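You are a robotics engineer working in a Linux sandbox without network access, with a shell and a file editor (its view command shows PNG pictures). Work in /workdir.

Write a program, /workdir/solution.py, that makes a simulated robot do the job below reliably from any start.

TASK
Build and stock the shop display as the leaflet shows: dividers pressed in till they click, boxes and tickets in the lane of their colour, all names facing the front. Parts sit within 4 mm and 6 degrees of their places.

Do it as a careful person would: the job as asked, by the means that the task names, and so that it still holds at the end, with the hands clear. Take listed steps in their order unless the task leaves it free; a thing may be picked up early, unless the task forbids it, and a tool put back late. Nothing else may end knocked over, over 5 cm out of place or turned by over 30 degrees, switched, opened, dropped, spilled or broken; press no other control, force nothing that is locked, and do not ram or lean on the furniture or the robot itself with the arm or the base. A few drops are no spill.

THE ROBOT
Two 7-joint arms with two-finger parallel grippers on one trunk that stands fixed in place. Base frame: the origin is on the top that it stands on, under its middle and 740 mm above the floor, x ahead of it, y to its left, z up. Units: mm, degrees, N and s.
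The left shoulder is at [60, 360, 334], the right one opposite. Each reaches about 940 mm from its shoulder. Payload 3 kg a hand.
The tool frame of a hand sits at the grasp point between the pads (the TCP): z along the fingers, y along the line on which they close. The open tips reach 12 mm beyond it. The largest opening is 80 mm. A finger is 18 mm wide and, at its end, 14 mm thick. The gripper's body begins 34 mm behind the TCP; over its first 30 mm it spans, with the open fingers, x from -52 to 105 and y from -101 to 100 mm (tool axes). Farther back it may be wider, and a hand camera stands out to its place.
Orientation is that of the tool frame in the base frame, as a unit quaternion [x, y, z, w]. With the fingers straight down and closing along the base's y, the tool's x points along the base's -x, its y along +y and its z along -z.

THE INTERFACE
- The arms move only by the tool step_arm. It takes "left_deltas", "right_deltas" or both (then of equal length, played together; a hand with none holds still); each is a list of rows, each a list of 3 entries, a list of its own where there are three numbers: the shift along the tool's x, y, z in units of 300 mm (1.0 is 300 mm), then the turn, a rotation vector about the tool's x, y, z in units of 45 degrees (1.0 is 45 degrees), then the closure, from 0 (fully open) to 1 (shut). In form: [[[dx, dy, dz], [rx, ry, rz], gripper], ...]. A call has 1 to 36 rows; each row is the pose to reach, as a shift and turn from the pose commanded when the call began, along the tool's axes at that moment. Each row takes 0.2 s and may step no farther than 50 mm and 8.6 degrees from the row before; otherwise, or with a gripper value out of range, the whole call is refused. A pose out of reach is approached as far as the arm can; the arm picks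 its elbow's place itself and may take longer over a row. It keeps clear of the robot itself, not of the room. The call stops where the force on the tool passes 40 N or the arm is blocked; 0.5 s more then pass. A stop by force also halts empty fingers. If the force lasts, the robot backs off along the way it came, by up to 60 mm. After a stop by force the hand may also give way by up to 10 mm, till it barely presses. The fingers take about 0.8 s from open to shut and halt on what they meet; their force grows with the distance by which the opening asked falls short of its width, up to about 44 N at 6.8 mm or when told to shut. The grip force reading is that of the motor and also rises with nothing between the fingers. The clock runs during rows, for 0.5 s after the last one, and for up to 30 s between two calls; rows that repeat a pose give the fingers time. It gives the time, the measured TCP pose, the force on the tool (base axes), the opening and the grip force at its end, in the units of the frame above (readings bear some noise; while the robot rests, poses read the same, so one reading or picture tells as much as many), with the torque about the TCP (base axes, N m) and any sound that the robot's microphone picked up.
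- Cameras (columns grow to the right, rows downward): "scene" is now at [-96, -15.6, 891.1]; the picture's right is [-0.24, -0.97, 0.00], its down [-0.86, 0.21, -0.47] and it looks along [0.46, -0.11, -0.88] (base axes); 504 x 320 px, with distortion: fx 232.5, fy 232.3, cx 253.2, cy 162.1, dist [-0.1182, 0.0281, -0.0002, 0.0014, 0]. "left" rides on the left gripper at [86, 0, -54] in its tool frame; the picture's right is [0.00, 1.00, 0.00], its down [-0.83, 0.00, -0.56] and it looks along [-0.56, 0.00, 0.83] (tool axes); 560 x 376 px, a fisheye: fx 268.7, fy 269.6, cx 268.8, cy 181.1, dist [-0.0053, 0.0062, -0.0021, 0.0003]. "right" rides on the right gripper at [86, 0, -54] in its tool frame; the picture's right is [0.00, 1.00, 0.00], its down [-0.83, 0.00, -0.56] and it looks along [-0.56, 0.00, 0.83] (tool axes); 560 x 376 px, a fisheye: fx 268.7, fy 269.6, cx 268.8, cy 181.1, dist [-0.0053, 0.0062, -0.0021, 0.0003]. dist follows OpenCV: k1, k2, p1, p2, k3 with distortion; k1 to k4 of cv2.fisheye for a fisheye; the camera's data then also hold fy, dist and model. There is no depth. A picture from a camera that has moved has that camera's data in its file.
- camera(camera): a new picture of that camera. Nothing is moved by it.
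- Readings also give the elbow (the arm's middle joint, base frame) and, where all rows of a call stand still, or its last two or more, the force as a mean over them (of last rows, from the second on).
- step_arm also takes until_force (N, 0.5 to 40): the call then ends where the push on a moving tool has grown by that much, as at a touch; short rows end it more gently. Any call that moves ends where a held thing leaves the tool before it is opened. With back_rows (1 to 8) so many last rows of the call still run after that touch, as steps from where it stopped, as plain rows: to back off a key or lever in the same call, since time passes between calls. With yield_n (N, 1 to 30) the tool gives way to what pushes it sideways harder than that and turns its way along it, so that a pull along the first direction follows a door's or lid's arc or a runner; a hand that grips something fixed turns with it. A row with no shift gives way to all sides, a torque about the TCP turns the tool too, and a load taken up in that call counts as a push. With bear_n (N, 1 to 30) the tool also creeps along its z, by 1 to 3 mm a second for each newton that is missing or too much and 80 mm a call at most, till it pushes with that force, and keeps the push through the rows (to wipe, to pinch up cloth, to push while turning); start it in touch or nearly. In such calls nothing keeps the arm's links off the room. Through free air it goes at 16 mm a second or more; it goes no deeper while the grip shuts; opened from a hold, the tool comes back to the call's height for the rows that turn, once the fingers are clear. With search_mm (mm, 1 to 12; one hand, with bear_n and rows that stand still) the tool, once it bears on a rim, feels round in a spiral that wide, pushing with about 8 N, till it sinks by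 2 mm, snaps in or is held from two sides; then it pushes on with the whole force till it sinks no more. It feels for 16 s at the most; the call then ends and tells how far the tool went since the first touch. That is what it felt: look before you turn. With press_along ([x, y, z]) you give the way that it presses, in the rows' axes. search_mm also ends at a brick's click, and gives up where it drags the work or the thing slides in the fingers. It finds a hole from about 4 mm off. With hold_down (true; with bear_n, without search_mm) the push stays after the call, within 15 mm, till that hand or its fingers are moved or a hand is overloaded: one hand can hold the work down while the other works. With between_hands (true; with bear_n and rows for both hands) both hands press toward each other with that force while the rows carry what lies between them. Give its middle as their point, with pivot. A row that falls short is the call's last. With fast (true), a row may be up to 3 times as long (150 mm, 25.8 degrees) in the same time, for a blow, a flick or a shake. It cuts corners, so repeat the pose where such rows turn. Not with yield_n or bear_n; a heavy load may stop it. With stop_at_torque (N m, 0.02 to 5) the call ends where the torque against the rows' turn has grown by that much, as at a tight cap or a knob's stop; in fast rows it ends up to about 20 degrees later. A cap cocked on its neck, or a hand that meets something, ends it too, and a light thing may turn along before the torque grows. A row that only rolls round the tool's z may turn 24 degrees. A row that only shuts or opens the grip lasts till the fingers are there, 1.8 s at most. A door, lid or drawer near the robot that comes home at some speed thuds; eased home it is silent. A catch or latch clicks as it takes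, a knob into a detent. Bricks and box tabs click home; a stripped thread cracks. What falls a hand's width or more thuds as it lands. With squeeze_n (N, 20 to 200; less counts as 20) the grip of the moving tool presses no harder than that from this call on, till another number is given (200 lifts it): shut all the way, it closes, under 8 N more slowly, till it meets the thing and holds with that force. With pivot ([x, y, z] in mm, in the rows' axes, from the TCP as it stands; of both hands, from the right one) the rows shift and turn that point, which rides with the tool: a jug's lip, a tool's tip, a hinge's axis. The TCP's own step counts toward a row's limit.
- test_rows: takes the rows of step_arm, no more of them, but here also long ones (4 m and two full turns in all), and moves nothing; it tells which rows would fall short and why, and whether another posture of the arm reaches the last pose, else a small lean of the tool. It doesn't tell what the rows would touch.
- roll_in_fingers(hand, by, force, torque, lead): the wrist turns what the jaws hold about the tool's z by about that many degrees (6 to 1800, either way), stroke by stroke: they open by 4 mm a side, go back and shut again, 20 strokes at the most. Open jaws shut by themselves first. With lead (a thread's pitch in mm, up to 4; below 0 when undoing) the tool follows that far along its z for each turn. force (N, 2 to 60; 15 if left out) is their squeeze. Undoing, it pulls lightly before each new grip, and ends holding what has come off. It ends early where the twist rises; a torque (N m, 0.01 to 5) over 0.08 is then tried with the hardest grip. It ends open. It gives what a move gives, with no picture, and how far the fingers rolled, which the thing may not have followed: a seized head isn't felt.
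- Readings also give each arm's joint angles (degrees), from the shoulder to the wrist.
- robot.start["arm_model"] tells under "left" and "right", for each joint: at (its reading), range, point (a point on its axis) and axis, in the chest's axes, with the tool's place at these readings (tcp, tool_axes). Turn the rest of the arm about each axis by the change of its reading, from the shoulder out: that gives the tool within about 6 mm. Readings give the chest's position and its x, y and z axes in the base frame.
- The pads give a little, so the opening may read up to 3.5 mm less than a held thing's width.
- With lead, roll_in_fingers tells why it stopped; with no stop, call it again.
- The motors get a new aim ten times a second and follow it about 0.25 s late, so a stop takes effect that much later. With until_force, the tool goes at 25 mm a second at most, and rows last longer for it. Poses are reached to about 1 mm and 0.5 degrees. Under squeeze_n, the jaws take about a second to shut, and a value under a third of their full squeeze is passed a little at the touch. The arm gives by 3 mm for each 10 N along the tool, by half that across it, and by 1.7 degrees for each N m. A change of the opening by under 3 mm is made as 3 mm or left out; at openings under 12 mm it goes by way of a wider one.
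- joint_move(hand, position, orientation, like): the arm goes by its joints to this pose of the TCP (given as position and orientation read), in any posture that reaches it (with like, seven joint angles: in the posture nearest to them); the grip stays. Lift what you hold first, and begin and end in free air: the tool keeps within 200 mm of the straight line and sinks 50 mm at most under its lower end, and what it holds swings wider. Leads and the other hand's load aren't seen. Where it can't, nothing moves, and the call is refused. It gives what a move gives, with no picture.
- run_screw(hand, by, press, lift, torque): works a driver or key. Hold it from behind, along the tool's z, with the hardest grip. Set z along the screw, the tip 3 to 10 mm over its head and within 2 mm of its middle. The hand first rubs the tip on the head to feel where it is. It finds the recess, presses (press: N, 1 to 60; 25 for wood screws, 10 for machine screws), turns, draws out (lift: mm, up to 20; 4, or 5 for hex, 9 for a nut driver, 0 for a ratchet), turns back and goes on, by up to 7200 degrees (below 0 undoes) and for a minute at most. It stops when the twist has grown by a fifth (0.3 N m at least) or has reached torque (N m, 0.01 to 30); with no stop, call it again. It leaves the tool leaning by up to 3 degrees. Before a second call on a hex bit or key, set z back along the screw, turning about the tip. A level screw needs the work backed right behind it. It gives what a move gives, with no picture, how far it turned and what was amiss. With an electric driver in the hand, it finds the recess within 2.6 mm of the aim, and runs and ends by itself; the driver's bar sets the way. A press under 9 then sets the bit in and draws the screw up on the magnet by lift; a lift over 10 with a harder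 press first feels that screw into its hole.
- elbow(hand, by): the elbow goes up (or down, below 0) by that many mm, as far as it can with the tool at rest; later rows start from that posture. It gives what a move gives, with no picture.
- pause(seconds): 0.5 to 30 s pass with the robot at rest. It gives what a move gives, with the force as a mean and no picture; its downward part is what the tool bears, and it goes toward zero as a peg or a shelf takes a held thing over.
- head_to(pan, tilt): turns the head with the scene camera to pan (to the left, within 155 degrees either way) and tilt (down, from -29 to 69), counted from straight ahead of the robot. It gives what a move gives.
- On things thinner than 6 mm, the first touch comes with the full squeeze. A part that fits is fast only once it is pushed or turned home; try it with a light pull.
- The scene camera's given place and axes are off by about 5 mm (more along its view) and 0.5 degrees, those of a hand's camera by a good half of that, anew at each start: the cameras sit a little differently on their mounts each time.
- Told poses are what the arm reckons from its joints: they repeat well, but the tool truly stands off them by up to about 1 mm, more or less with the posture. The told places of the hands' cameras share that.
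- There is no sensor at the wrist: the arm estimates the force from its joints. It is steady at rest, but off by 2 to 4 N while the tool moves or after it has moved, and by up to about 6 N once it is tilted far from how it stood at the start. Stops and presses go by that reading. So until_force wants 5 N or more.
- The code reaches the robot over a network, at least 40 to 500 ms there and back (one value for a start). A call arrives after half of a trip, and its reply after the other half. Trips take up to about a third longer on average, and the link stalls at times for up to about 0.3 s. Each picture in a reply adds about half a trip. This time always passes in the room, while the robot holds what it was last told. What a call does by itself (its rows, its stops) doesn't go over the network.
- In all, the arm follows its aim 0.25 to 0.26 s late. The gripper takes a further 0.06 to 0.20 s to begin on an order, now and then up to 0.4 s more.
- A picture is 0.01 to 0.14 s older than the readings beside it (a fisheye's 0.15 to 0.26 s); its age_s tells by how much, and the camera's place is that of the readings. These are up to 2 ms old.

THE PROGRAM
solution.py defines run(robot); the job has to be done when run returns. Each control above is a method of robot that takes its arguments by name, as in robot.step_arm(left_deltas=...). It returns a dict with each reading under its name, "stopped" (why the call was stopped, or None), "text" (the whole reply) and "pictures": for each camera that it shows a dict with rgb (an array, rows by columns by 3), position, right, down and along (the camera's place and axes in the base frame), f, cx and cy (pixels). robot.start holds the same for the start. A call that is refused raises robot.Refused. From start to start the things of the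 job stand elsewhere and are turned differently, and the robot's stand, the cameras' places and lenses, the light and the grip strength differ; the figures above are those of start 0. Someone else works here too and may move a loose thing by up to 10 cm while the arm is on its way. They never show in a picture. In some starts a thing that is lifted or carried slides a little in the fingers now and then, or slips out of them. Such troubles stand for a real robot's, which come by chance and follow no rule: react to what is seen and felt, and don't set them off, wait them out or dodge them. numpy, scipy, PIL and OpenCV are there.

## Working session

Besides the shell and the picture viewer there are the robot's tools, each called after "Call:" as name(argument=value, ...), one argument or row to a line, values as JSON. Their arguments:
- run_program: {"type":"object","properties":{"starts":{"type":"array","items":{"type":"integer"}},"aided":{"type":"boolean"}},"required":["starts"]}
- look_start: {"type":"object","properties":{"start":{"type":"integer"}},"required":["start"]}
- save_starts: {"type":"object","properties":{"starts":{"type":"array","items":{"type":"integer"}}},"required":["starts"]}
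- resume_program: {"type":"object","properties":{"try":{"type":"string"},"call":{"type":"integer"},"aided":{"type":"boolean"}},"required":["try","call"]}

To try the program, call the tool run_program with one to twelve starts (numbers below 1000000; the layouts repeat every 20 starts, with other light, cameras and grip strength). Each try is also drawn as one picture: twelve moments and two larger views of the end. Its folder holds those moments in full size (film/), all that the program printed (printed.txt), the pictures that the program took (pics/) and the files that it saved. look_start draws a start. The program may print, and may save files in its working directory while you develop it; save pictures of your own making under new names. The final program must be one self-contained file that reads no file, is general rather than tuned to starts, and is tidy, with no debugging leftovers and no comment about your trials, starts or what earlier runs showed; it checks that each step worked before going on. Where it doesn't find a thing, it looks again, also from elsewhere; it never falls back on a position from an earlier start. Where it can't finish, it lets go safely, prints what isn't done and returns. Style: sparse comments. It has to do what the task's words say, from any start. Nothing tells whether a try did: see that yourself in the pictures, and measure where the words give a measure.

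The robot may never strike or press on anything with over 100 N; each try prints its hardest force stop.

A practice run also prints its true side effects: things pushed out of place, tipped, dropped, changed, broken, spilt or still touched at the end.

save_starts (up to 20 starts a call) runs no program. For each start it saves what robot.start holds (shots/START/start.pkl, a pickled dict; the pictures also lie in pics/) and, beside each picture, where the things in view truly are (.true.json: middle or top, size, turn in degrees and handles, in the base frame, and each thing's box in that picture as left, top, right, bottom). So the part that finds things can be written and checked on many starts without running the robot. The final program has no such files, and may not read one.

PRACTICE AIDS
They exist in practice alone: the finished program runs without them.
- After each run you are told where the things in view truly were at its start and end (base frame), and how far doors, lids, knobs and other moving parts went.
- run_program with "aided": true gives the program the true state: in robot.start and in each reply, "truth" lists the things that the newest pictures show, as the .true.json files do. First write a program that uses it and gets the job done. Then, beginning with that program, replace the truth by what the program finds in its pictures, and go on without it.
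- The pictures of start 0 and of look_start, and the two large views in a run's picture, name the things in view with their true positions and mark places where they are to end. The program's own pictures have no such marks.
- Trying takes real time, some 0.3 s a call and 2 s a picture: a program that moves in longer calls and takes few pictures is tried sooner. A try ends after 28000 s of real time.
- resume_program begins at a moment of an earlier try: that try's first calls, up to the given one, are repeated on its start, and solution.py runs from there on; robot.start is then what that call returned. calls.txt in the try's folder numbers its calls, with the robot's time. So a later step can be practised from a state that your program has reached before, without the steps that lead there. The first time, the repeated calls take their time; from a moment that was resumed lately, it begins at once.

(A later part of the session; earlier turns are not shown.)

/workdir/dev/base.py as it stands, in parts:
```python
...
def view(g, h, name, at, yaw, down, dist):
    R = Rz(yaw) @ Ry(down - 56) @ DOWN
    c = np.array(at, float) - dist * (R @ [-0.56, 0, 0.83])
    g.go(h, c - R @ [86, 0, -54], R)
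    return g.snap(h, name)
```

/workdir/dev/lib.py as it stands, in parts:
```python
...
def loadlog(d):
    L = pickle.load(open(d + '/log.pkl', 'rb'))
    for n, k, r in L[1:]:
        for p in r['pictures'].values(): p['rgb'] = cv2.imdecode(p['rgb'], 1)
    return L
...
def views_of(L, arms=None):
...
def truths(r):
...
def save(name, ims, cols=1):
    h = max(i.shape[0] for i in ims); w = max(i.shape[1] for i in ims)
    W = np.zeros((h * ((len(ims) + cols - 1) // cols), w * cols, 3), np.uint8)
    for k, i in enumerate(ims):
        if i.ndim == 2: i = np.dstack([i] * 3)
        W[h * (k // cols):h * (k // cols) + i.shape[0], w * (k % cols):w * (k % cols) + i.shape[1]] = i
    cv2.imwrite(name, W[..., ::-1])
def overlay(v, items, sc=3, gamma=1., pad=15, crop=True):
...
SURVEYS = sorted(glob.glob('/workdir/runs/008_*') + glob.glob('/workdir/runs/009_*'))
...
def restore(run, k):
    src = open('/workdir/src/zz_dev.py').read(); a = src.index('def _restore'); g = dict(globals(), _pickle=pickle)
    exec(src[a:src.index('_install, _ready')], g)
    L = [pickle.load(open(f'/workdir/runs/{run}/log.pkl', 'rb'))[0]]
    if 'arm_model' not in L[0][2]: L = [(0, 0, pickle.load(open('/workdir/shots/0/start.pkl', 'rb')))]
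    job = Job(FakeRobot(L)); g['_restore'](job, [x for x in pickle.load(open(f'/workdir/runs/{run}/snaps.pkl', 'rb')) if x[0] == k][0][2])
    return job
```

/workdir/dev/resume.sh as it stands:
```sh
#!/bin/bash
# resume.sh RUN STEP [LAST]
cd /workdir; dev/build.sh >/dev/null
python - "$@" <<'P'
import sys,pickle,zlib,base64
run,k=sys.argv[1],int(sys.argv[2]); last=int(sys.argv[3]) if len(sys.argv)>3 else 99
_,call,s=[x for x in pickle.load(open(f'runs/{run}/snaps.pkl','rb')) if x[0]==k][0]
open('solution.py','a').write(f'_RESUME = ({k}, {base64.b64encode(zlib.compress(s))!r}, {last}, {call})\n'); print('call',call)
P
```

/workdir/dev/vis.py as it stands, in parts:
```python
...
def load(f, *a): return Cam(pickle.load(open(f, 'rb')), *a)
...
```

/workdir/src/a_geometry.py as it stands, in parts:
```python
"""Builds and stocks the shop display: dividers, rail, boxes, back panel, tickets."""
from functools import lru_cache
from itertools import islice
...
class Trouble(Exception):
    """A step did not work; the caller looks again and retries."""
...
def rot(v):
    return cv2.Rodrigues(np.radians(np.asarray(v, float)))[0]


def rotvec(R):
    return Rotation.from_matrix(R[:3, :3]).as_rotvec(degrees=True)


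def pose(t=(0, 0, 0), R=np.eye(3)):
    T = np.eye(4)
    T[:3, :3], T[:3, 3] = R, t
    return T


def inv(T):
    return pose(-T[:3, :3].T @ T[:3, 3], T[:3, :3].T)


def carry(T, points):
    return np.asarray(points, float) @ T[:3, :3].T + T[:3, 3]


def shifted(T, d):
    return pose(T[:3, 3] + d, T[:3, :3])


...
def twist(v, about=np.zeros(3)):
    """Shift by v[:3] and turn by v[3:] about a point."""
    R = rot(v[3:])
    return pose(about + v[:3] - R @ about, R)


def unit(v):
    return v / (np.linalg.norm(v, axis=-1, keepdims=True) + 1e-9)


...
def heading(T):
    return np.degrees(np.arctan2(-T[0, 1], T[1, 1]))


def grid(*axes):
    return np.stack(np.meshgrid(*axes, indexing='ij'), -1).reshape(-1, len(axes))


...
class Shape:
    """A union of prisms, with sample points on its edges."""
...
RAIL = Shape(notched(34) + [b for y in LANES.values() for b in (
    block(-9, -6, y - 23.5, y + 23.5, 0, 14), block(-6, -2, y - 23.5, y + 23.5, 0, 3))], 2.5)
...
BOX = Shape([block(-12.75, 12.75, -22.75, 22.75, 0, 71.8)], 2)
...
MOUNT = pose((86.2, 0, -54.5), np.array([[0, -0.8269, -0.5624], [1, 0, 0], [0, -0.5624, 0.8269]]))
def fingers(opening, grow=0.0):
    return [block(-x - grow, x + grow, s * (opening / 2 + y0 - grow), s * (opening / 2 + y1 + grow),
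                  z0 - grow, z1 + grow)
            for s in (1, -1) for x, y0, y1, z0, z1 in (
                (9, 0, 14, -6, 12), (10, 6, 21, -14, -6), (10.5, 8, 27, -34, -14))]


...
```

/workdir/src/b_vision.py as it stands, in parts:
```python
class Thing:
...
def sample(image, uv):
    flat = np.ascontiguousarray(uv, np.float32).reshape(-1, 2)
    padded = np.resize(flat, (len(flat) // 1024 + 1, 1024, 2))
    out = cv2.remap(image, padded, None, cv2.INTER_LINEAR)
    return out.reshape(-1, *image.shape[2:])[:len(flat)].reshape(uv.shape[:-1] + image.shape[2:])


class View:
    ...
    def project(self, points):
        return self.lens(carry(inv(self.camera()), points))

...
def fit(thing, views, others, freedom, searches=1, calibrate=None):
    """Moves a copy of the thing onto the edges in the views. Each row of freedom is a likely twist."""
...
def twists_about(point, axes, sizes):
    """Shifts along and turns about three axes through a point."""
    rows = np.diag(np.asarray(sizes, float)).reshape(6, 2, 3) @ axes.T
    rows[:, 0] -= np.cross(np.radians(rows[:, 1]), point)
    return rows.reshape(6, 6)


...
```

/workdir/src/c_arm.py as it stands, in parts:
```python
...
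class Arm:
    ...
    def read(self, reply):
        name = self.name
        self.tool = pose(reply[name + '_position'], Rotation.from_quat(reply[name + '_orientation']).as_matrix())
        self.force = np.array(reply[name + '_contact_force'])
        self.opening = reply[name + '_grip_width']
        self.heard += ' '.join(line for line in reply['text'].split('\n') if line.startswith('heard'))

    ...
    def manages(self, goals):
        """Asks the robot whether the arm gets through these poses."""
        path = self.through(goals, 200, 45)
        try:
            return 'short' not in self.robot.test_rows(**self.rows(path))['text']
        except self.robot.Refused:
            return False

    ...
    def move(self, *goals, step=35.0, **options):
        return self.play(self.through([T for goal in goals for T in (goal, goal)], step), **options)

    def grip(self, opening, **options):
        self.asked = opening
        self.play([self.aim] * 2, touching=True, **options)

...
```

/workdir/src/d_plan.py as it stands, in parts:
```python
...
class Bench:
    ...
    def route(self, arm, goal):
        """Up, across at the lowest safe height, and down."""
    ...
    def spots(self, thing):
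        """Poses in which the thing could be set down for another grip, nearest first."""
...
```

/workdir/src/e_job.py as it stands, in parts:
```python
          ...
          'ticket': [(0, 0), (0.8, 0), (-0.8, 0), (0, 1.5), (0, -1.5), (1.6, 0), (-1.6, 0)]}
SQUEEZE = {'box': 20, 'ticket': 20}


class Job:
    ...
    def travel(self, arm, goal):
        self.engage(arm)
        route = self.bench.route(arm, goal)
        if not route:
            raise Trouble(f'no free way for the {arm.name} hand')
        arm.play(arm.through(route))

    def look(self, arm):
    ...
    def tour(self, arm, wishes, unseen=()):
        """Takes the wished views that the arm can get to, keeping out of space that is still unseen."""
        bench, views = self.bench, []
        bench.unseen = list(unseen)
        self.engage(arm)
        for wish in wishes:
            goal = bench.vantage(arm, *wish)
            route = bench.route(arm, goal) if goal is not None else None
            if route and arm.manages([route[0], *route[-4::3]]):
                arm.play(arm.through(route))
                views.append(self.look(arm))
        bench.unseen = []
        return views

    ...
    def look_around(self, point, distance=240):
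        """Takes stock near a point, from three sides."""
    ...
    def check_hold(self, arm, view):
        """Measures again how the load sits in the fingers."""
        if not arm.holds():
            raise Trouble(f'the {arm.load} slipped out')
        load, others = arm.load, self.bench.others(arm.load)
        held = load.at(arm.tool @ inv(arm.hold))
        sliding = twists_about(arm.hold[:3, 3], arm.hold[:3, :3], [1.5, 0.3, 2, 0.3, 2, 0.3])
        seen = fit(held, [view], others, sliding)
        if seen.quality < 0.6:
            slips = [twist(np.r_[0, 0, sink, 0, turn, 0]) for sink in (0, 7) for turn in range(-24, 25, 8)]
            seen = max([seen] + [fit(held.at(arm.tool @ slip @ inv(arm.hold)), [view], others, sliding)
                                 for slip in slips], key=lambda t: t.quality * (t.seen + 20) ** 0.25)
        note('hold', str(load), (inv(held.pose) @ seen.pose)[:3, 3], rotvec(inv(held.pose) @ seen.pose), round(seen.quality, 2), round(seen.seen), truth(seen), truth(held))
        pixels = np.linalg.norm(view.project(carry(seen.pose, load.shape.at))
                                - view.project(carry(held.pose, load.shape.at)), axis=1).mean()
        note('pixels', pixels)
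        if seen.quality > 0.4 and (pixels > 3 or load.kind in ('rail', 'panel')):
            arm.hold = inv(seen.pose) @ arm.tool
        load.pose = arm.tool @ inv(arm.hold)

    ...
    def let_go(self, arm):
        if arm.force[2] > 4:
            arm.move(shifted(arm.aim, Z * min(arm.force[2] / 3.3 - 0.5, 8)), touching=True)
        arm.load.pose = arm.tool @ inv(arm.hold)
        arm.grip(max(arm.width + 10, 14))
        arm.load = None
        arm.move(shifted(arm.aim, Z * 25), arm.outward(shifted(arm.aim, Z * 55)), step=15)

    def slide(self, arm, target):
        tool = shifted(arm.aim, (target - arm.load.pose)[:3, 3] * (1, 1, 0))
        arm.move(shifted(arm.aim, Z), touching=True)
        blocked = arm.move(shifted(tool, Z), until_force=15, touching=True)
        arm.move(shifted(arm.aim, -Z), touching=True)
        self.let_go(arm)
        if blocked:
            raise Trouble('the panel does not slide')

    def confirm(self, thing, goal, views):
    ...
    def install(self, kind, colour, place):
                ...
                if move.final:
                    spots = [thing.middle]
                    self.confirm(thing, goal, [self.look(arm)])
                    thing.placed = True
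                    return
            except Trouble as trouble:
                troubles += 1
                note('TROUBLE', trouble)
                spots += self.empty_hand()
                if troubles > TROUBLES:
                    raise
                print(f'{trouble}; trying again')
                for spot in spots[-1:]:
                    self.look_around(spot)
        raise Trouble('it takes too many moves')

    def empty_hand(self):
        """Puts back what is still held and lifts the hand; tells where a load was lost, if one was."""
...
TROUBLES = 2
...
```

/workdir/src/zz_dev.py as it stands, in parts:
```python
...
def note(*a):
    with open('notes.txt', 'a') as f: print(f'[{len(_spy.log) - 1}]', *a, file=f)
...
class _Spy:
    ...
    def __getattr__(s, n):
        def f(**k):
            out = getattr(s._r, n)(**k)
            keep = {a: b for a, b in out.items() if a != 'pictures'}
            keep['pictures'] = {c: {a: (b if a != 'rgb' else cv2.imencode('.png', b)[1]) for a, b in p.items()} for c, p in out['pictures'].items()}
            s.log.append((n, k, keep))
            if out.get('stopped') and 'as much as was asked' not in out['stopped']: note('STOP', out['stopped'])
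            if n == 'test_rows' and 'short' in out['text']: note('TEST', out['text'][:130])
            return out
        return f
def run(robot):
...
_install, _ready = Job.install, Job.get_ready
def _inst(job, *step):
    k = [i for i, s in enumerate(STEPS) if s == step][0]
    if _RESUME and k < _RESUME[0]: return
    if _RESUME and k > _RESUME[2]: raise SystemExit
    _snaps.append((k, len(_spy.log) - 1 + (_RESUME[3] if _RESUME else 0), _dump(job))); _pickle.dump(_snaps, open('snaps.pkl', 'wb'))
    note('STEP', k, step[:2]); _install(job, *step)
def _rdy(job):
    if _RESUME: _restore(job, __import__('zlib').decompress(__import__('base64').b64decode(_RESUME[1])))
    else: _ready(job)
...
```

```bash
cd /workdir && cat > /tmp/h1.py <<'P'
import sys; sys.path.insert(0,'/workdir/dev')
from lib import *
ims=[]
for run,step,calls in (('020_start7',6,(232,266)),('020_start7',5,(215,))):
    job=restore(run,step); L=loadlog('runs/'+run); arms,V=views_of(L,{a.name:a for a in job.arms})
    for c in calls:
        name=L[c][1]['camera']; arm=arms[name]; v=[v for v in V[name] if v.call==c][0]
        arm.read(L[c-1][2])
        tr=min(truths(L[c][2]),key=lambda t:np.linalg.norm(t[3][:3,3]-arm.tool[:3,3]+(0,0,60)))
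        th=Thing('box',tr[3],tr[1]); hold=inv(th.pose)@arm.tool
        print(c,name,arm.mount_error[:3,3],rotvec(arm.mount_error),hold[:3,3])
        s=fit(th,[v],[],twists_about(hold[:3,3],hold[:3,:3],[1.5,.3,2,.3,2,.3]))
        s0=fit(th,[v],[],twists_about(hold[:3,3],hold[:3,:3],[.3,.3,.3,.3,.3,.3]),0)
        print((inv(th.pose)@s.pose)[:3,3],s.quality,s0.quality,(inv(th.pose)@s0.pose)[:3,3])
        ims.append(overlay(v,[(BOX,th.pose)],3,0.7,25))
save('/tmp/a.png',ims,3)
P
python /tmp/h1.py
```

```text
232 right [ 0.58 -0.47 -5.22] [-0.07  0.04  0.08] [-0.4 -0.9 62.7]
[-0.78  3.83 -2.17] 0.7226943652326738 0.5874705968632019 [-0.37 -0.26 -0.41]
266 right [ 0.58 -0.47 -5.22] [-0.07  0.04  0.08] [ 0.2 -1.6 63.1]
[-0.03  0.05 -0.89] 0.6574267164822377 0.6573331010863632 [-0.02 -0.29 -0.52]
215 left [ 1.26 -3.72 -1.03] [-0.26 -0.16  0.18] [ 0.2  0.9 63.4]
[0.1  2.42 0.42] 0.8650706515234333 0.7651450479281509 [ 0.12  0.14 -0.29]
```

View /tmp/a.png

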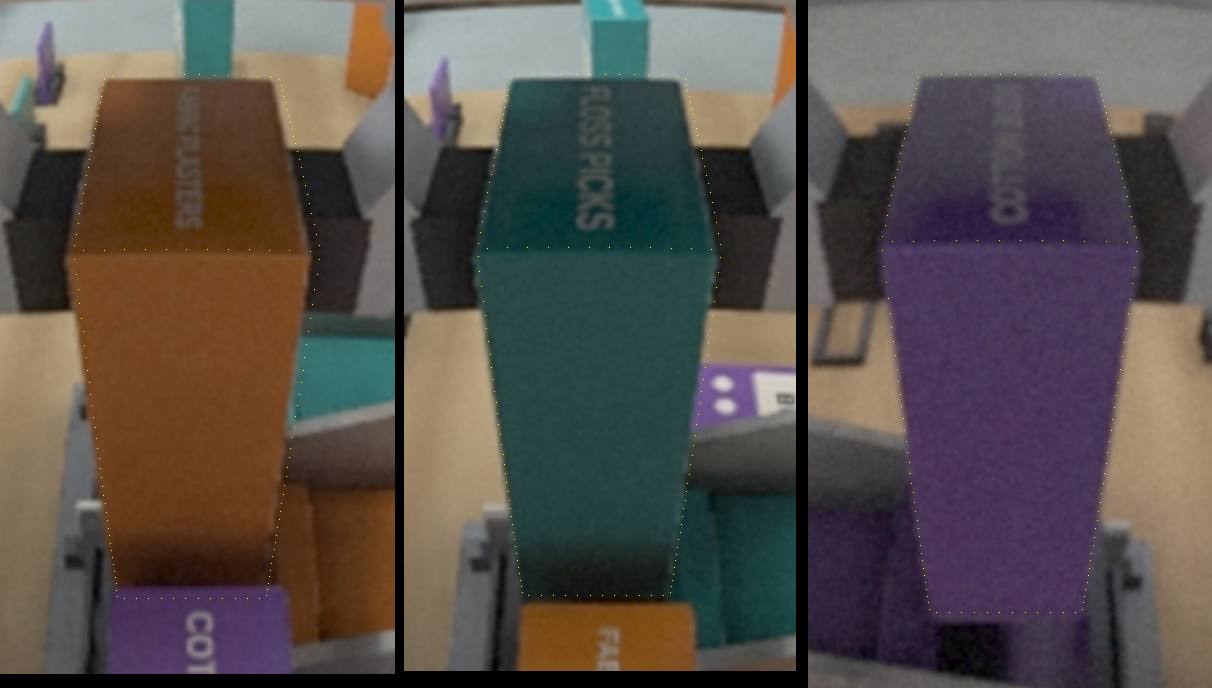

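```bash
cd /workdir && python - <<'P'
import re
def sub(f,a,b):
    s=open(f).read(); assert s.count(a)==1,(f,a,s.count(a)); open(f,'w').write(s.replace(a,b))
J='src/e_job.py'; C='src/c_arm.py'
sub(J,'''        tool = shifted(arm.aim, (target - arm.load.pose)[:3, 3] * (1, 1, 0))
        arm.move(shifted(arm.aim, Z), touching=True)
        blocked = arm.move(shifted(tool, Z), until_force=15, touching=True)
        arm.move(shifted(arm.aim, -Z), touching=True)
        self.let_go(arm)
        if blocked:
            raise Trouble('the panel does not slide')
''','''        """Slides the panel along its holder, upright; where a notch catches, it tries a little to one side."""
        start = arm.load.pose
        way = (target - start)[:3, 3] * (1, 1, 0)
        end = shifted(arm.aim, way)
        upright = twist(np.r_[1.5 * Z, rotvec(pose(R=rot(Z * heading(start))) @ inv(start))], carry(start, 7 * Z))
        origin = upright @ arm.aim
        for side in (0, 2, -2, 4, -4, 0, 2, -2):
            line = shifted(origin, side * start[:3, 0])
            done = (arm.tool - line)[:3, 3] @ unit(way)
            arm.move(shifted(line, unit(way) * max(done - 5, 0)), touching=True)
            if not arm.move(shifted(line, way), until_force=9, touching=True):
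                arm.move(end, touching=True)
                return self.let_go(arm)
            note('slide caught', side, arm.tool[:3, 3])
        self.let_go(arm)
        raise Trouble('the panel does not slide')
''')
sub(J,'''        sliding = twists_about(arm.hold[:3, 3], arm.hold[:3, :3], [1.5, 0.3, 2, 0.3, 2, 0.3])
''','''        pads = arm.hold[:3, 1]
        across = unit(np.cross(pads, held.pose[2, :3]))
        sliding = twists_about(arm.hold[:3, 3], np.c_[across, pads, np.cross(across, pads)],
                               [1.5 if load.kind in LONG else 0.4, 0.3, 2.5, 0.3, 2, 0.3])
''')
sub(J,"load.kind in ('rail', 'panel')):","load.kind in LONG):")
sub(J,"SQUEEZE = {'box': 20, 'ticket': 20}","SQUEEZE = {'box': 20, 'ticket': 20}\nLONG = ('rail', 'panel')")
sub(J,'''            raise Trouble(f'no free way for the {arm.name} hand')
''','''            raise Trouble(f'no free way for the {arm.name} hand')
        arm.raise_elbow()
''')
sub(J,'''            if route and arm.manages([route[0], *route[-4::3]]):
''','''            if route and arm.manages([route[0], *route[-4::3]]):
                arm.raise_elbow()
''')
sub(C,'''        self.opening = reply[name + '_grip_width']
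''','''        self.opening, self.joints = reply[name + '_grip_width'], reply[name + '_joint angles']
''')
sub(C,'''    def grip(self, opening''','''    def raise_elbow(self):
        """An elbow that has sagged to one side would swing wide on the next move."""
        if abs(self.joints[2]) > 25:
            self.read(self.robot.elbow(hand=self.name, by=200))

    def grip(self, opening''')
sub(J,'''                spots += self.empty_hand()
                if troubles > TROUBLES:
                    raise
                print(f'{trouble}; trying again')
                for spot in spots[-1:]:
                    self.look_around(spot)
''','''                with suppress(Trouble):
                    spots += self.empty_hand()
                    for spot in spots[-1:]:
                        self.look_around(spot)
                if troubles > TROUBLES:
                    raise
                print(f'{trouble}; trying again')
''')
sub('src/a_geometry.py','from functools','from contextlib import suppress\nfrom functools')
sub('src/zz_dev.py',"    note('STEP', k, step[:2]); _install(job, *step)","""    note('STEP', k, step[:2])
    try: _install(job, *step)
    except Trouble as t: note('GAVE UP', k, t); print('GAVE UP', k, t)""")
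sub('src/zz_dev.py',"            return out\n","""            if n == 'elbow': note('ELBOW', k['hand'], s.last.get(k['hand'] + '_joint angles')[:4], out[k['hand'] + '_joint angles'][:4], out['stopped'])
            if 'right_elbow' in out:
                s.last = out
                if out['right_elbow'][1] < -450: note('WIDE', out['right_elbow'], out['right_joint angles'])
            return out
""")
P
dev/resume.sh 020_start7 4 4
```

```text
call 118
```

Call:
resume_program(
  try="020_start7",
  call=118,
  aided=true,
)

```text
start 7: the program ran to its end; ended at 296 s after 40 calls; force stops 0; side effects: none; picture: runs/023_start7/film.png
truly, at the start (base frame, mm): front rail middle [340.0, -410.0, 26.0], turned -90.0 degrees; back panel middle [410.0, -410.0, 85.0], turned -90.0 degrees; teal floss box middle [288.0, 200.0, 45.0], turned -84.0 degrees; teal floss box middle [388.0, 30.0, 45.0], turned -100.0 degrees; teal price ticket middle [203.0, 120.0, 28.0], turned -90.0 degrees; orange plaster box middle [288.0, 115.0, 45.0], turned -20.0 degrees; orange plaster box middle [394.0, 216.0, 45.0], turned -131.0 degrees; orange price ticket middle [203.0, 40.0, 28.0], turned -90.0 degrees; purple cotton bud box middle [288.0, 30.0, 45.0], turned -98.0 degrees; purple cotton bud box middle [388.0, 115.0, 45.0], turned -76.0 degrees; purple price ticket middle [203.0, 200.0, 28.0], turned -90.0 degrees; lane divider middle [233.0, -325.0, 42.0], turned -90.0 degrees; lane divider middle [233.0, -381.0, 42.0], turned -90.0 degrees; lane divider middle [233.0, -437.0, 42.0], turned -90.0 degrees; lane divider middle [233.0, -493.0, 42.0], turned -90.0 degrees; display leaflet middle [566.0, 143.0, 133.0], turned -88.0 degrees
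truly, at the end (base frame, mm): front rail middle [258.0, -140.0, 35.0], turned -90.0 degrees; back panel middle [409.0, -510.0, 85.0], turned -90.0 degrees; teal floss box middle [288.0, 200.0, 45.0], turned -84.0 degrees; teal floss box middle [388.0, 30.0, 45.0], turned -100.0 degrees; teal price ticket middle [203.0, 120.0, 28.0], turned -90.0 degrees; orange plaster box middle [288.0, 115.0, 45.0], turned -20.0 degrees; orange plaster box middle [394.0, 216.0, 45.0], turned -131.0 degrees; orange price ticket middle [203.0, 40.0, 28.0], turned -90.0 degrees; purple cotton bud box middle [288.0, 30.0, 45.0], turned -98.0 degrees; purple cotton bud box middle [388.0, 115.0, 45.0], turned -76.0 degrees; purple price ticket middle [203.0, 200.0, 28.0], turned -90.0 degrees; lane divider middle [303.0, -59.0, 51.0], turned -90.0 degrees; lane divider middle [303.0, -113.0, 51.0], turned -90.0 degrees; lane divider middle [303.0, -167.0, 51.0], turned -90.0 degrees; lane divider middle [303.0, -221.0, 51.0], turned -90.0 degrees; display base middle [303.0, -140.0, 34.0], turned -90.0 degrees
```

```bash
cd /workdir; cut -c1-200 runs/023_start7/notes.txt | grep -v pixels | head -30
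```

```text
[0] STEP 4 ('rail', 'rail')
[3] pick panel right [  0. -10. 145.] [-3. -3. 90.] moved [-0.49  0.1  -0.1 ] [-0.01 -0.69 -0.06] 0.89 164 <err [ 0.1 -0.8  0.2] yaw -0 tilt 4>
[15] pick rail right [ 0.  0. 33.] [-24.  23.  88.] moved [-0.09  0.12  0.04] [-0.01 -0.09  0.06] 0.77 320 <err [-0.8 -0.8 -0.5] yaw 0 tilt 0>
[21] hold rail [-0.35  1.18  0.71] [ 5.46  0.32 -0.19] 0.5 112 <err [-0.5 -1.4  0. ] yaw -0 tilt 0> <err [-0.2 -0.9 -0.6] yaw 0 tilt 0>
[23] lower rail True 1.3 [-2.3 -0.3 -0.3] 
[27] ELBOW right [-20.1, 0.0, 27.6, 162.1] [-20.1, 0.0, 27.6, 162.1] None
[29] pick rail right [ 0.  -9.  36.5] [-11.  12.  89.] moved [1.8  1.84 0.02] [-0.    0.09  1.84] 0.42 198 <err [ 1.5 -0.3 -0.2] yaw 2 tilt 0>
[35] hold rail [-0.23  0.85 -3.54] [ 0.83 -0.04 -0.23] 0.73 120 <err [-0.6  0.4 -3.6] yaw -0 tilt 1> <err [-0.4 -0.2 -0. ] yaw -0 tilt 1>
[35] base [ 0.2  -0.67  0.64] [ 0.06  0.03 -0.16] 0.83 195
[37] lower rail False -2.6 [-1.8  3.5  0.5] 
[40] confirm rail [ 0.63 -1.7  -0.08] [ 0.01 -0.61 -0.15] 0.38 195 <err [-0.2 -2.2 -1.3] yaw -0 tilt 0> <err [-0.9 -0.5 -1.2] yaw -0 tilt 0>
```

```bash
cd /workdir && cat > /tmp/h2.py <<'P'
import sys; sys.path.insert(0,'/workdir/dev')
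from lib import *
ims=[]
for run,name,k in (('020_start7','right',1),('020_start0','left',2)):
    job=restore(run,0); L=loadlog('runs/'+run); arms,V=views_of(L,{a.name:a for a in job.arms})
    v=V[name][k]; arm=arms[name]; arm.read(L[v.call-1][2]); print(arm.opening)
    S=Shape(fingers(arm.opening),1.5)
    im=overlay(v,[(S,arm.tool)],4,0.6,5,crop=False)
    ims.append(im[380:1000,400:1900])
save('/tmp/a.png',ims,1)
P
python /tmp/h2.py
```

```text
80.0
79.9
```

View /tmp/a.png

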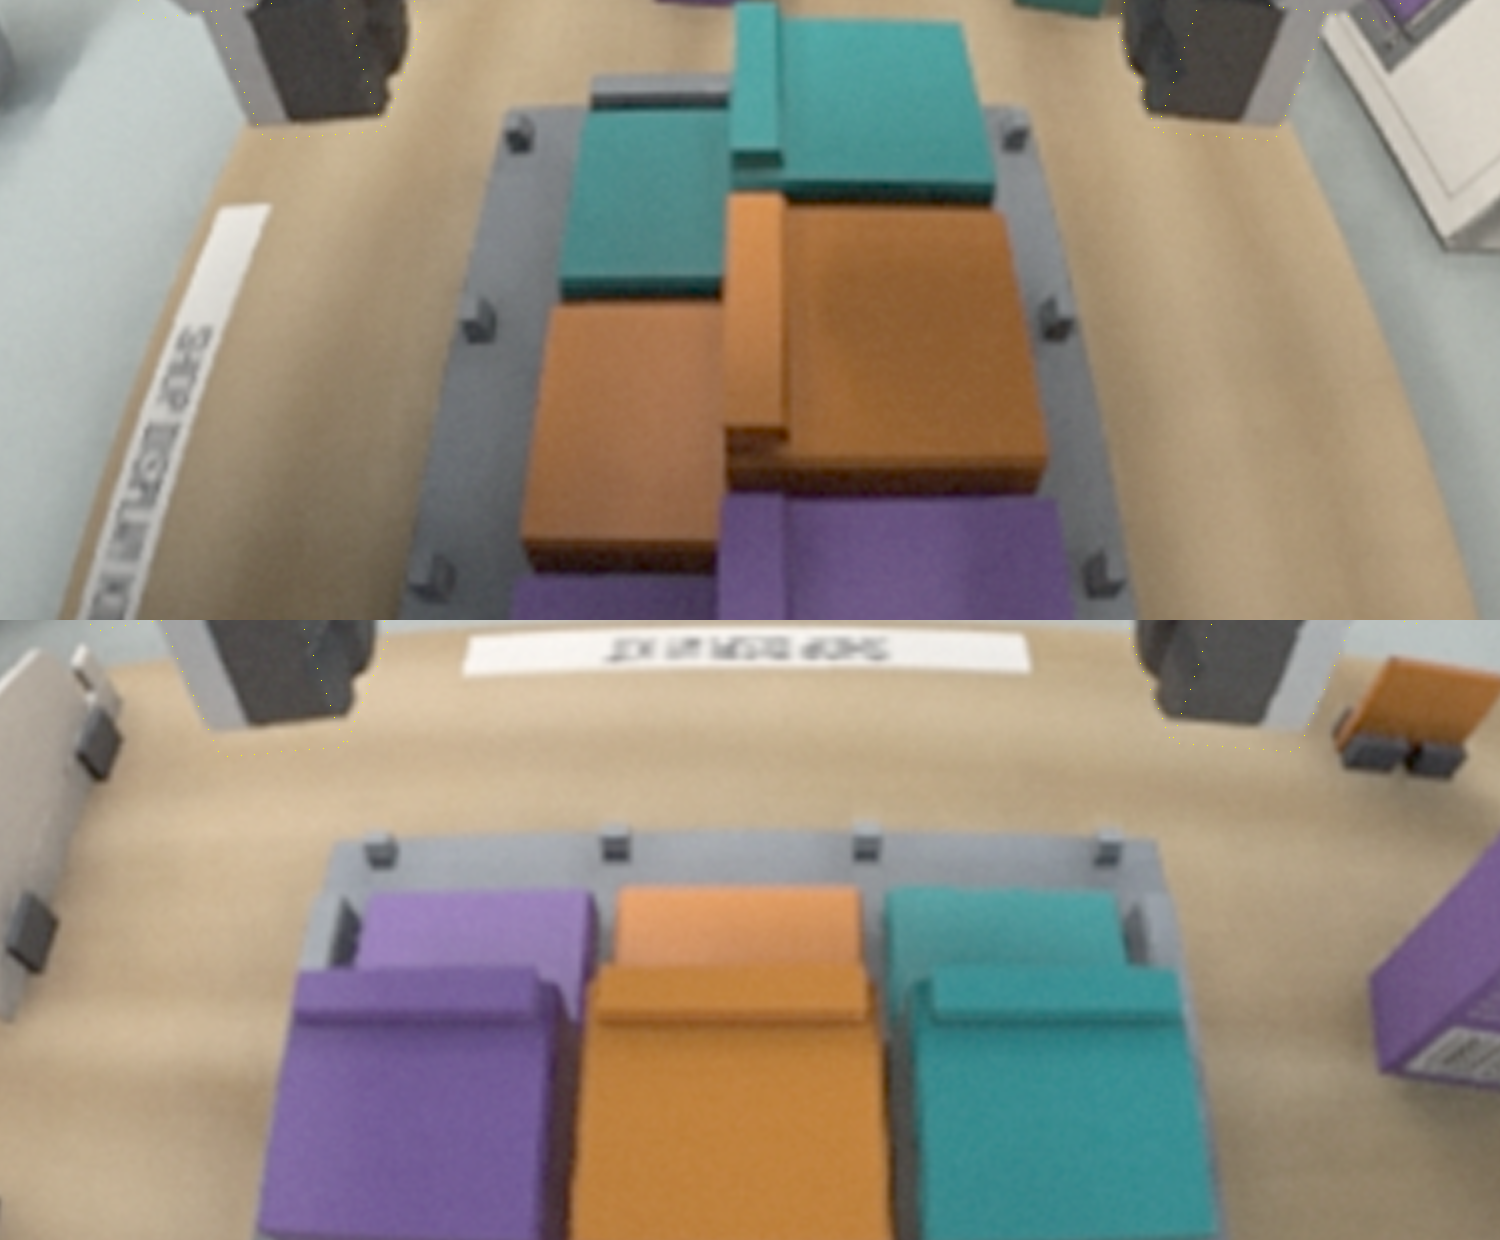

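```bash
cd /workdir && cat dev/cal.py | head -30; cat > /tmp/h3.py <<'P'
import sys; sys.path.insert(0,'/workdir/dev')
from lib import *
cals=pickle.load(open('/tmp/cals.pkl','rb')); print(type(cals), list(cals.items())[0] if isinstance(cals,dict) else cals[0])
ims=[]
for run,name,k in (('020_start7','right',1),('020_start0','left',2),('018_start8','left',0),('020_start1','right',2)):
    L=loadlog('runs/'+run); arms,V=views_of(L)
    v=V[name][k]
    im=cv2.resize((255*(v.rgb/255.)**.6).astype(np.uint8)[::-1,::-1][60:150,130:225],None,fx=6,fy=6,interpolation=cv2.INTER_CUBIC)
    ims.append(im)
save('/tmp/a.png',ims,2)
P
python /tmp/h3.py
```

```text
__import__('sys').path.insert(0,'/workdir/dev')
from lib import *
out={}
ims=[]
for d in SURVEYS:
    L=loadlog(d); arms,V=views_of(L); B=true_base(L[0][2])
    for side in ('right','left'):
        t0=time.time(); a=arms[side]; vs=V[side][:3]
        b=Thing('base',B@twist(np.r_[np.random.uniform(-8,8,2),0,0,0,np.random.uniform(-4,4)]))
        b=fit(b,vs[:1],[],[7,7,.01,.01,.01,4],2)
        b.pose=pose((*b.pose[:2,3],BOARD),rot(Z*rotvec(b.pose)[2]))
        b=fit(b,vs,[],[3,3,.5,.1,.1,.7],2,a)
        b=fit(b,vs,[],[3,3,.5,.1,.1,.7],0,a)
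        P=carry(b.pose,np.array([(x,y,0) for x in range(-90,100,10) for y in (-125,-115,115,125)]))
        a.wood=np.median(np.concatenate([sample(v.hue,v.project(P[v.shows(P,[b])])) for v in vs]),0)[:2]
        print(d[-7:],side,(b.pose[:3,3]-B[:3,3]),rotvec(b.pose),a.mount_error[:3,3],rotvec(a.mount_error),round(b.quality,2),a.wood,round(time.time()-t0,1))
        out[d,side]=(a.mount_error,a.wood,b.pose)
    if d.endswith(('start4','start11')):
        v=V['right'][3]; ims+=[(255*x[::-1,::-1]).astype(np.uint8) for x in (v.likeness('divider')*v.open,v.likeness('rail')*v.open,v.likeness('panel')*v.open)]
        v=V['left'][3]; ims+=[(255*np.dstack([v.likeness(c) for c in('orange','teal','purple')])[::-1,::-1]).astype(np.uint8)]
        v=V['right'][6]; ims+=[(255*v.likeness('rail')[::-1,::-1]).astype(np.uint8),(v.rgb*(.5+.5*v.open[...,None])).astype(np.uint8)[::-1,::-1]]
pickle.dump(out,open('/tmp/cals.pkl','wb'))
save('/tmp/m1.png',ims,3)
<class 'dict'> (('/workdir/runs/008_start0', 'right'), (array([[ 1.  ,  0.  , -0.  ,  1.27],
       [-0.  ,  1.  ,  0.  ,  2.36],
       [ 0.  , -0.  ,  1.  ,  3.32],
       [ 0.  ,  0.  ,  0.  ,  1.  ]]), array([ 0.13, -0.28], dtype=float32), array([[  1.  ,  -0.  ,   0.  , 303.38],
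       [  0.  ,   1.  ,  -0.  , -40.68],
       [ -0.  ,   0.  ,   1.  ,   8.49],
       [  0.  ,   0.  ,   0.  ,   1.  ]])))
```

View /tmp/a.png

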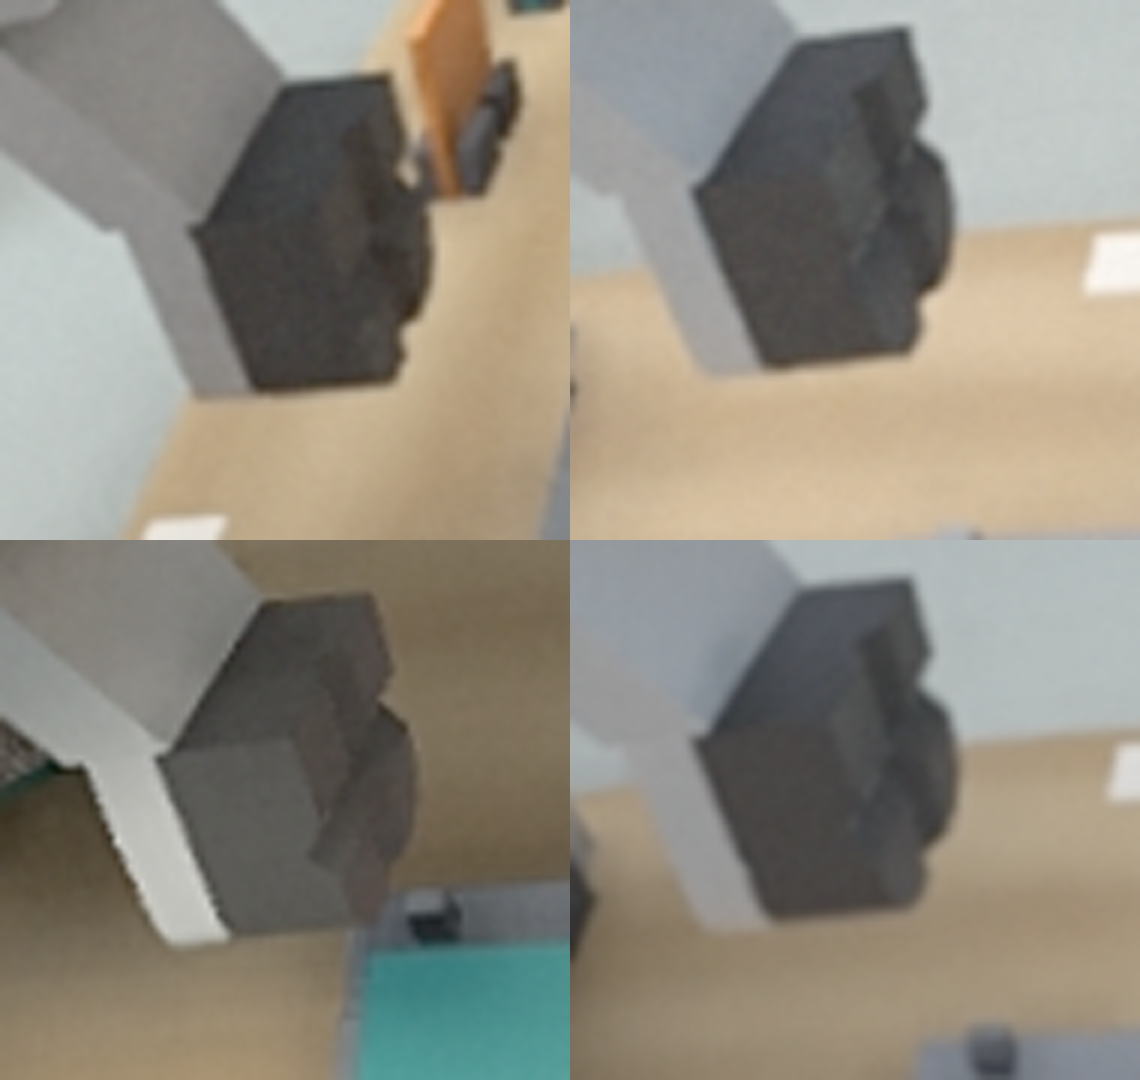

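```bash
cd /workdir && cat > /tmp/h4.py <<'P'
import sys; sys.path.insert(0,'/workdir/dev')
from lib import *
cals=pickle.load(open('/tmp/cals.pkl','rb'))
def pads_at(view, tool, opening, T=10., Z0=-5.):
    s, t = grid([1, -1], np.linspace(1, 15, 8)).T
    rims = np.r_[np.c_[9 - t, s * (opening / 2 + T), 0 * t + Z0], np.c_[0 * t + 9, s * (opening / 2 + T), t + Z0]]
    out = np.outer(np.r_[s, s], 0.5 * Y)
    best = np.zeros(3)
    for step in (1.5, 0.4, 0.1):
        tries = best + step * grid(*[range(-7, 8)] * 3)
        light, dark = (sample(view.hue[..., 2], view.project(carry(tool, rims + d + tries[:, None]))) for d in (out, -out))
        score = np.sqrt(np.maximum(light - dark, 0)).mean(1)
        best = tries[score.argmax()]
    return best, score.max()
items=[]
for d in SURVEYS:
    L=loadlog(d); arms,V=views_of(L)
    for side in ('right','left'):
        arms[side].mount_error=cals[d,side][0]; items.append((d[-7:],side,L,arms[side],V[side][:3]))
for run in ('018_start8','020_start0','020_start1','020_start7','019_start6'):
    try: job=restore(run,0)
    except Exception as e: print(run,e); continue
    L=loadlog('runs/'+run); arms,V=views_of(L,{a.name:a for a in job.arms})
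    for side in ('right','left'): items.append((run[-7:],side,L,arms[side],V[side][:3]))
R=[]
for d,side,L,a,vs in items:
    o=[]
    for v in vs:
        tool=v.told@inv(MOUNT) if 0 else None
        a.read([r for n,k,r in L[:v.call] if 'left_position' in r][-1]); o.append(pads_at(v,a.tool,a.opening))
    b=np.array([x[0] for x in o]); R.append(np.median(b,0))
    print(d,side,np.median(b,0),np.ptp(b,axis=0),np.array([x[1] for x in o]),a.mount_error[:3,3])
R=np.array(R); print(R.mean(0),R.std(0), R[::2].mean(0), R[1::2].mean(0))
P
python /tmp/h4.py
```

```text
_start0 right [-0.3  0.   0.3] [0.9 1.2 0.5] [0.87 0.89 0.88] [1.27 2.36 3.32]
_start0 left [-1.3 -0.4  0.3] [1.  0.6 0.6] [0.81 0.82 0.82] [-1.1  -0.12  1.78]
_start2 right [-0.1 -0.3  0.3] [0.9 1.2 0.8] [0.85 0.86 0.85] [ 3.26 -0.28 -4.7 ]
_start2 left [-1.2  0.1  1.3] [1.1 0.6 0.2] [0.82 0.82 0.8 ] [-1.07 -1.15 -3.15]
_start1 right [-1.   0.2  0.6] [1.1 1.6 0.5] [0.79 0.8  0.78] [-0.17 -0.34  1.86]
_start1 left [-1.7  0.5  1.8] [9.6 3.7 4.3] [0.64 0.85 0.83] [ 1.86 -4.65 -2.93]
start11 right [-0.8 -0.4  0.9] [1.1 1.1 0.7] [0.85 0.84 0.87] [ 3.12 -1.31  0.36]
start11 left [-1.3 -0.2 -0.1] [1.3 0.7 0.6] [0.82 0.81 0.84] [ 2.38 -0.77  1.5 ]
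start16 right [-1.6  0.9  1.4] [8.1 6.8 5.2] [0.64 0.86 0.81] [ 1.68 -1.45 -3.11]
start16 left [-1.3  0.   0.6] [8.7 6.2 5.5] [0.65 0.9  0.87] [-2.3  -1.63 -5.76]
_start3 right [-1.7  0.2  1.4] [0.4 0.9 0.3] [0.72 0.73 0.75] [-2.34 -0.   -3.23]
_start3 left [-0.5 -0.3  1.1] [0.9 0.6 0.3] [0.83 0.85 0.87] [ 0.74 -0.94 -0.34]
_start4 right [-1.3  0.6  1.5] [1.1 1.3 0.2] [0.86 0.84 0.8 ] [-0.21 -0.71  3.75]
_start4 left [-0.6  0.6  1.2] [1.  0.9 1. ] [0.84 0.87 0.85] [ 0.22  0.18 -4.77]
_start7 right [-1.3  0.1  1.2] [0.9 1.2 0.6] [0.83 0.83 0.87] [ 0.04 -0.02 -5.61]
_start7 left [-0.7  0.1 -0.2] [0.7 1.1 0.7] [0.77 0.78 0.8 ] [ 0.99 -3.34 -1.34]
_start8 right [-0.9 -0.2  1.4] [0.6 0.8 0.8] [0.8  0.81 0.82] [-3.44 -1.98  3.02]
_start8 left [-0.7  0.   0.4] [0.8 0.7 0.6] [0.87 0.87 0.9 ] [1.77 0.9  0.23]
_start0 right [-0.1 -0.1 -0.5] [1.  1.2 0.7] [0.88 0.89 0.87] [1.04 2.66 2.65]
_start0 left [-1.3 -0.2  0.7] [1.  0.7 0.2] [0.81 0.82 0.81] [-0.85 -0.4   1.89]
_start1 right [-0.9 -0.2  0.1] [1.  1.3 0.5] [0.79 0.8  0.79] [-0.17  0.01  1.41]
_start1 left [-1.4  0.6  1.7] [0.8 1.1 0.4] [0.85 0.84 0.84] [ 1.76 -4.3  -2.92]
_start7 right [-1.1  0.5  1.5] [0.7 1.2 0.3] [0.83 0.81 0.85] [ 0.58 -0.47 -5.22]
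_start7 left [-0.7  0.1  0.2] [0.6 0.7 0.3] [0.77 0.77 0.79] [ 1.26 -3.72 -1.03]
_start6 right [-0.8 -0.1  1.1] [0.5 1.2 0.1] [0.83 0.87 0.88] [ 2.6  -2.04 -5.84]
_start6 left [-1.  -0.1 -0.4] [1.5 1.3 0.8] [0.79 0.77 0.81] [-1.5  -0.94  3.26]
[-0.98  0.08  0.76] [0.44 0.34 0.66] [-0.92  0.09  0.86] [-1.05  0.06  0.66]
```

```bash
cd /workdir && cat > /tmp/h1.py <<'P'
import sys; sys.path.insert(0,'/workdir/dev')
from lib import *
ims=[]
run='023_start7'
job=restore(run,4); L=loadlog('runs/'+run); arms,V=views_of(L,{a.name:a for a in job.arms})
for c in (29,35,40):
    name=L[c][1]['camera']; arm=arms[name]; v=[v for v in V[name] if v.call==c][0]
    tr=[t for t in truths(L[c][2]) if t[0]=='rail'][0]; print(tr[4])
    im=overlay(v,[(RAIL,tr[3])],2,0.6,25,crop=False)[:,330:790]
    ims.append(im)
save('/tmp/a.png',ims,3)
P
python /tmp/h1.py
```

```text
{'name': 'front rail', 'centre': [375.0, -378.0, 26.0], 'size': [182.0, 11.0, 34.0], 'yaw': -90.0, 'tilt': 0, 'foot_top_z': [9.0, 43.0]}
{'name': 'front rail', 'centre': [258.0, -140.0, 78.0], 'size': [182.0, 11.0, 34.0], 'yaw': -90.0, 'tilt': 1, 'foot_top_z': [60.0, 96.0]}
{'name': 'front rail', 'centre': [258.0, -140.0, 35.0], 'size': [182.0, 11.0, 34.0], 'yaw': -90.0, 'tilt': 0, 'foot_top_z': [18.0, 52.0]}
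```

View /tmp/a.png

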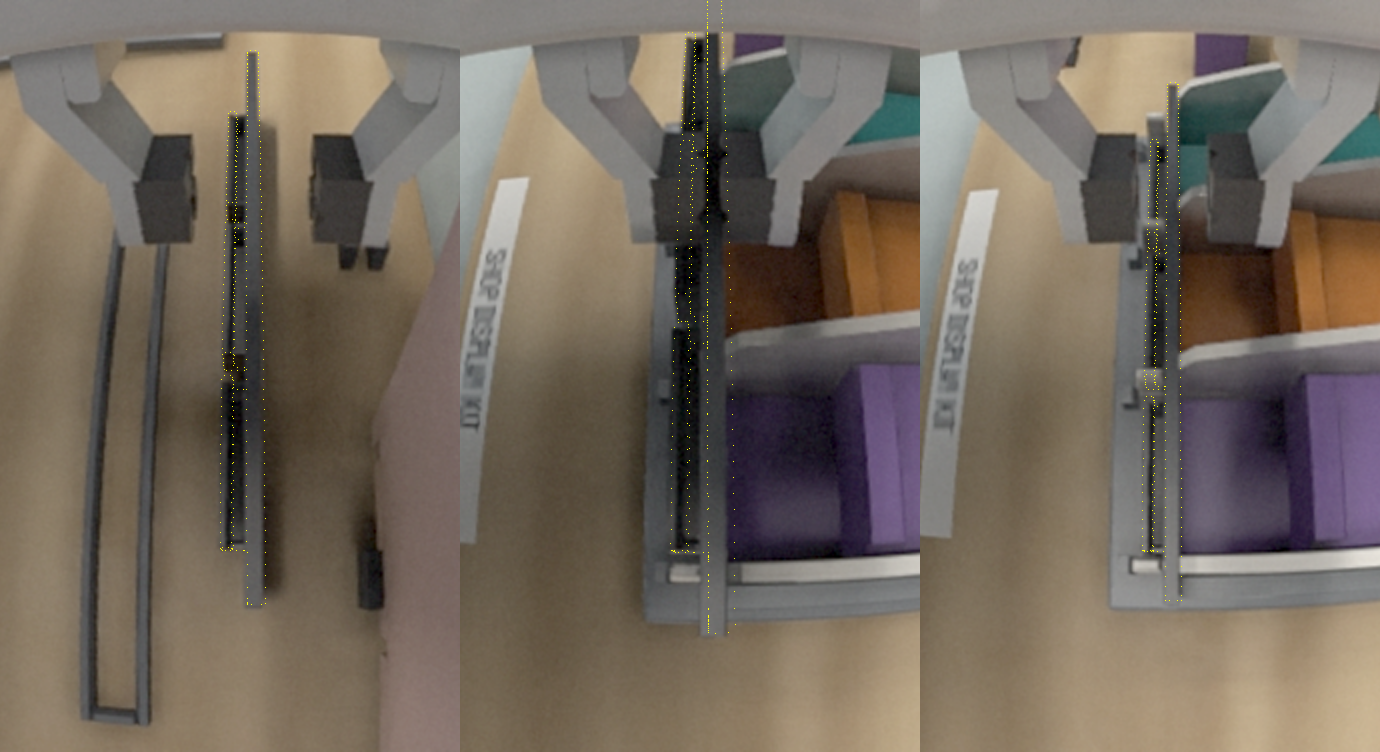

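```bash
cd /workdir && cat > dev/ed.py <<'P'
def sub(f,a,b):
    f={'A':'src/a_geometry.py','B':'src/b_vision.py','C':'src/c_arm.py','D':'src/d_plan.py','J':'src/e_job.py','Z':'src/zz_dev.py'}.get(f,f); f='/workdir/'+f
    s=open(f).read(); assert s.count(a)==1,(f,a,s.count(a)); open(f,'w').write(s.replace(a,b))
P
python - <<'P'
import sys; sys.path.insert(0,'/workdir/dev')
from ed import sub
sub('J',"-Z * (0 if hanging else 3)), until_force=7","-Z * (0 if hanging else 7)), until_force=7")
sub('J',"if short < (4 if kind == 'divider' else 2.5):","if short < SHORT[kind]:")
sub('J',"LONG = (","SHORT = {'divider': 4.5, 'rail': 6, 'panel': 6, 'box': 3.5, 'ticket': 2.5}\nLONG = (")
sub('J','''        self.let_go(arm)
        if not clicked:''','''        self.let_go(arm, seat)
        if not clicked:''')
sub('J','''    def let_go(self, arm):
''','''    def let_go(self, arm, rest=None):
''')
sub('J',"arm.load.pose = arm.tool @ inv(arm.hold)\n        arm.grip(max","arm.load.pose = arm.tool @ inv(arm.hold) if rest is None else rest\n        arm.grip(max")
P
dev/build.sh
```

```text
1434 solution.py
```

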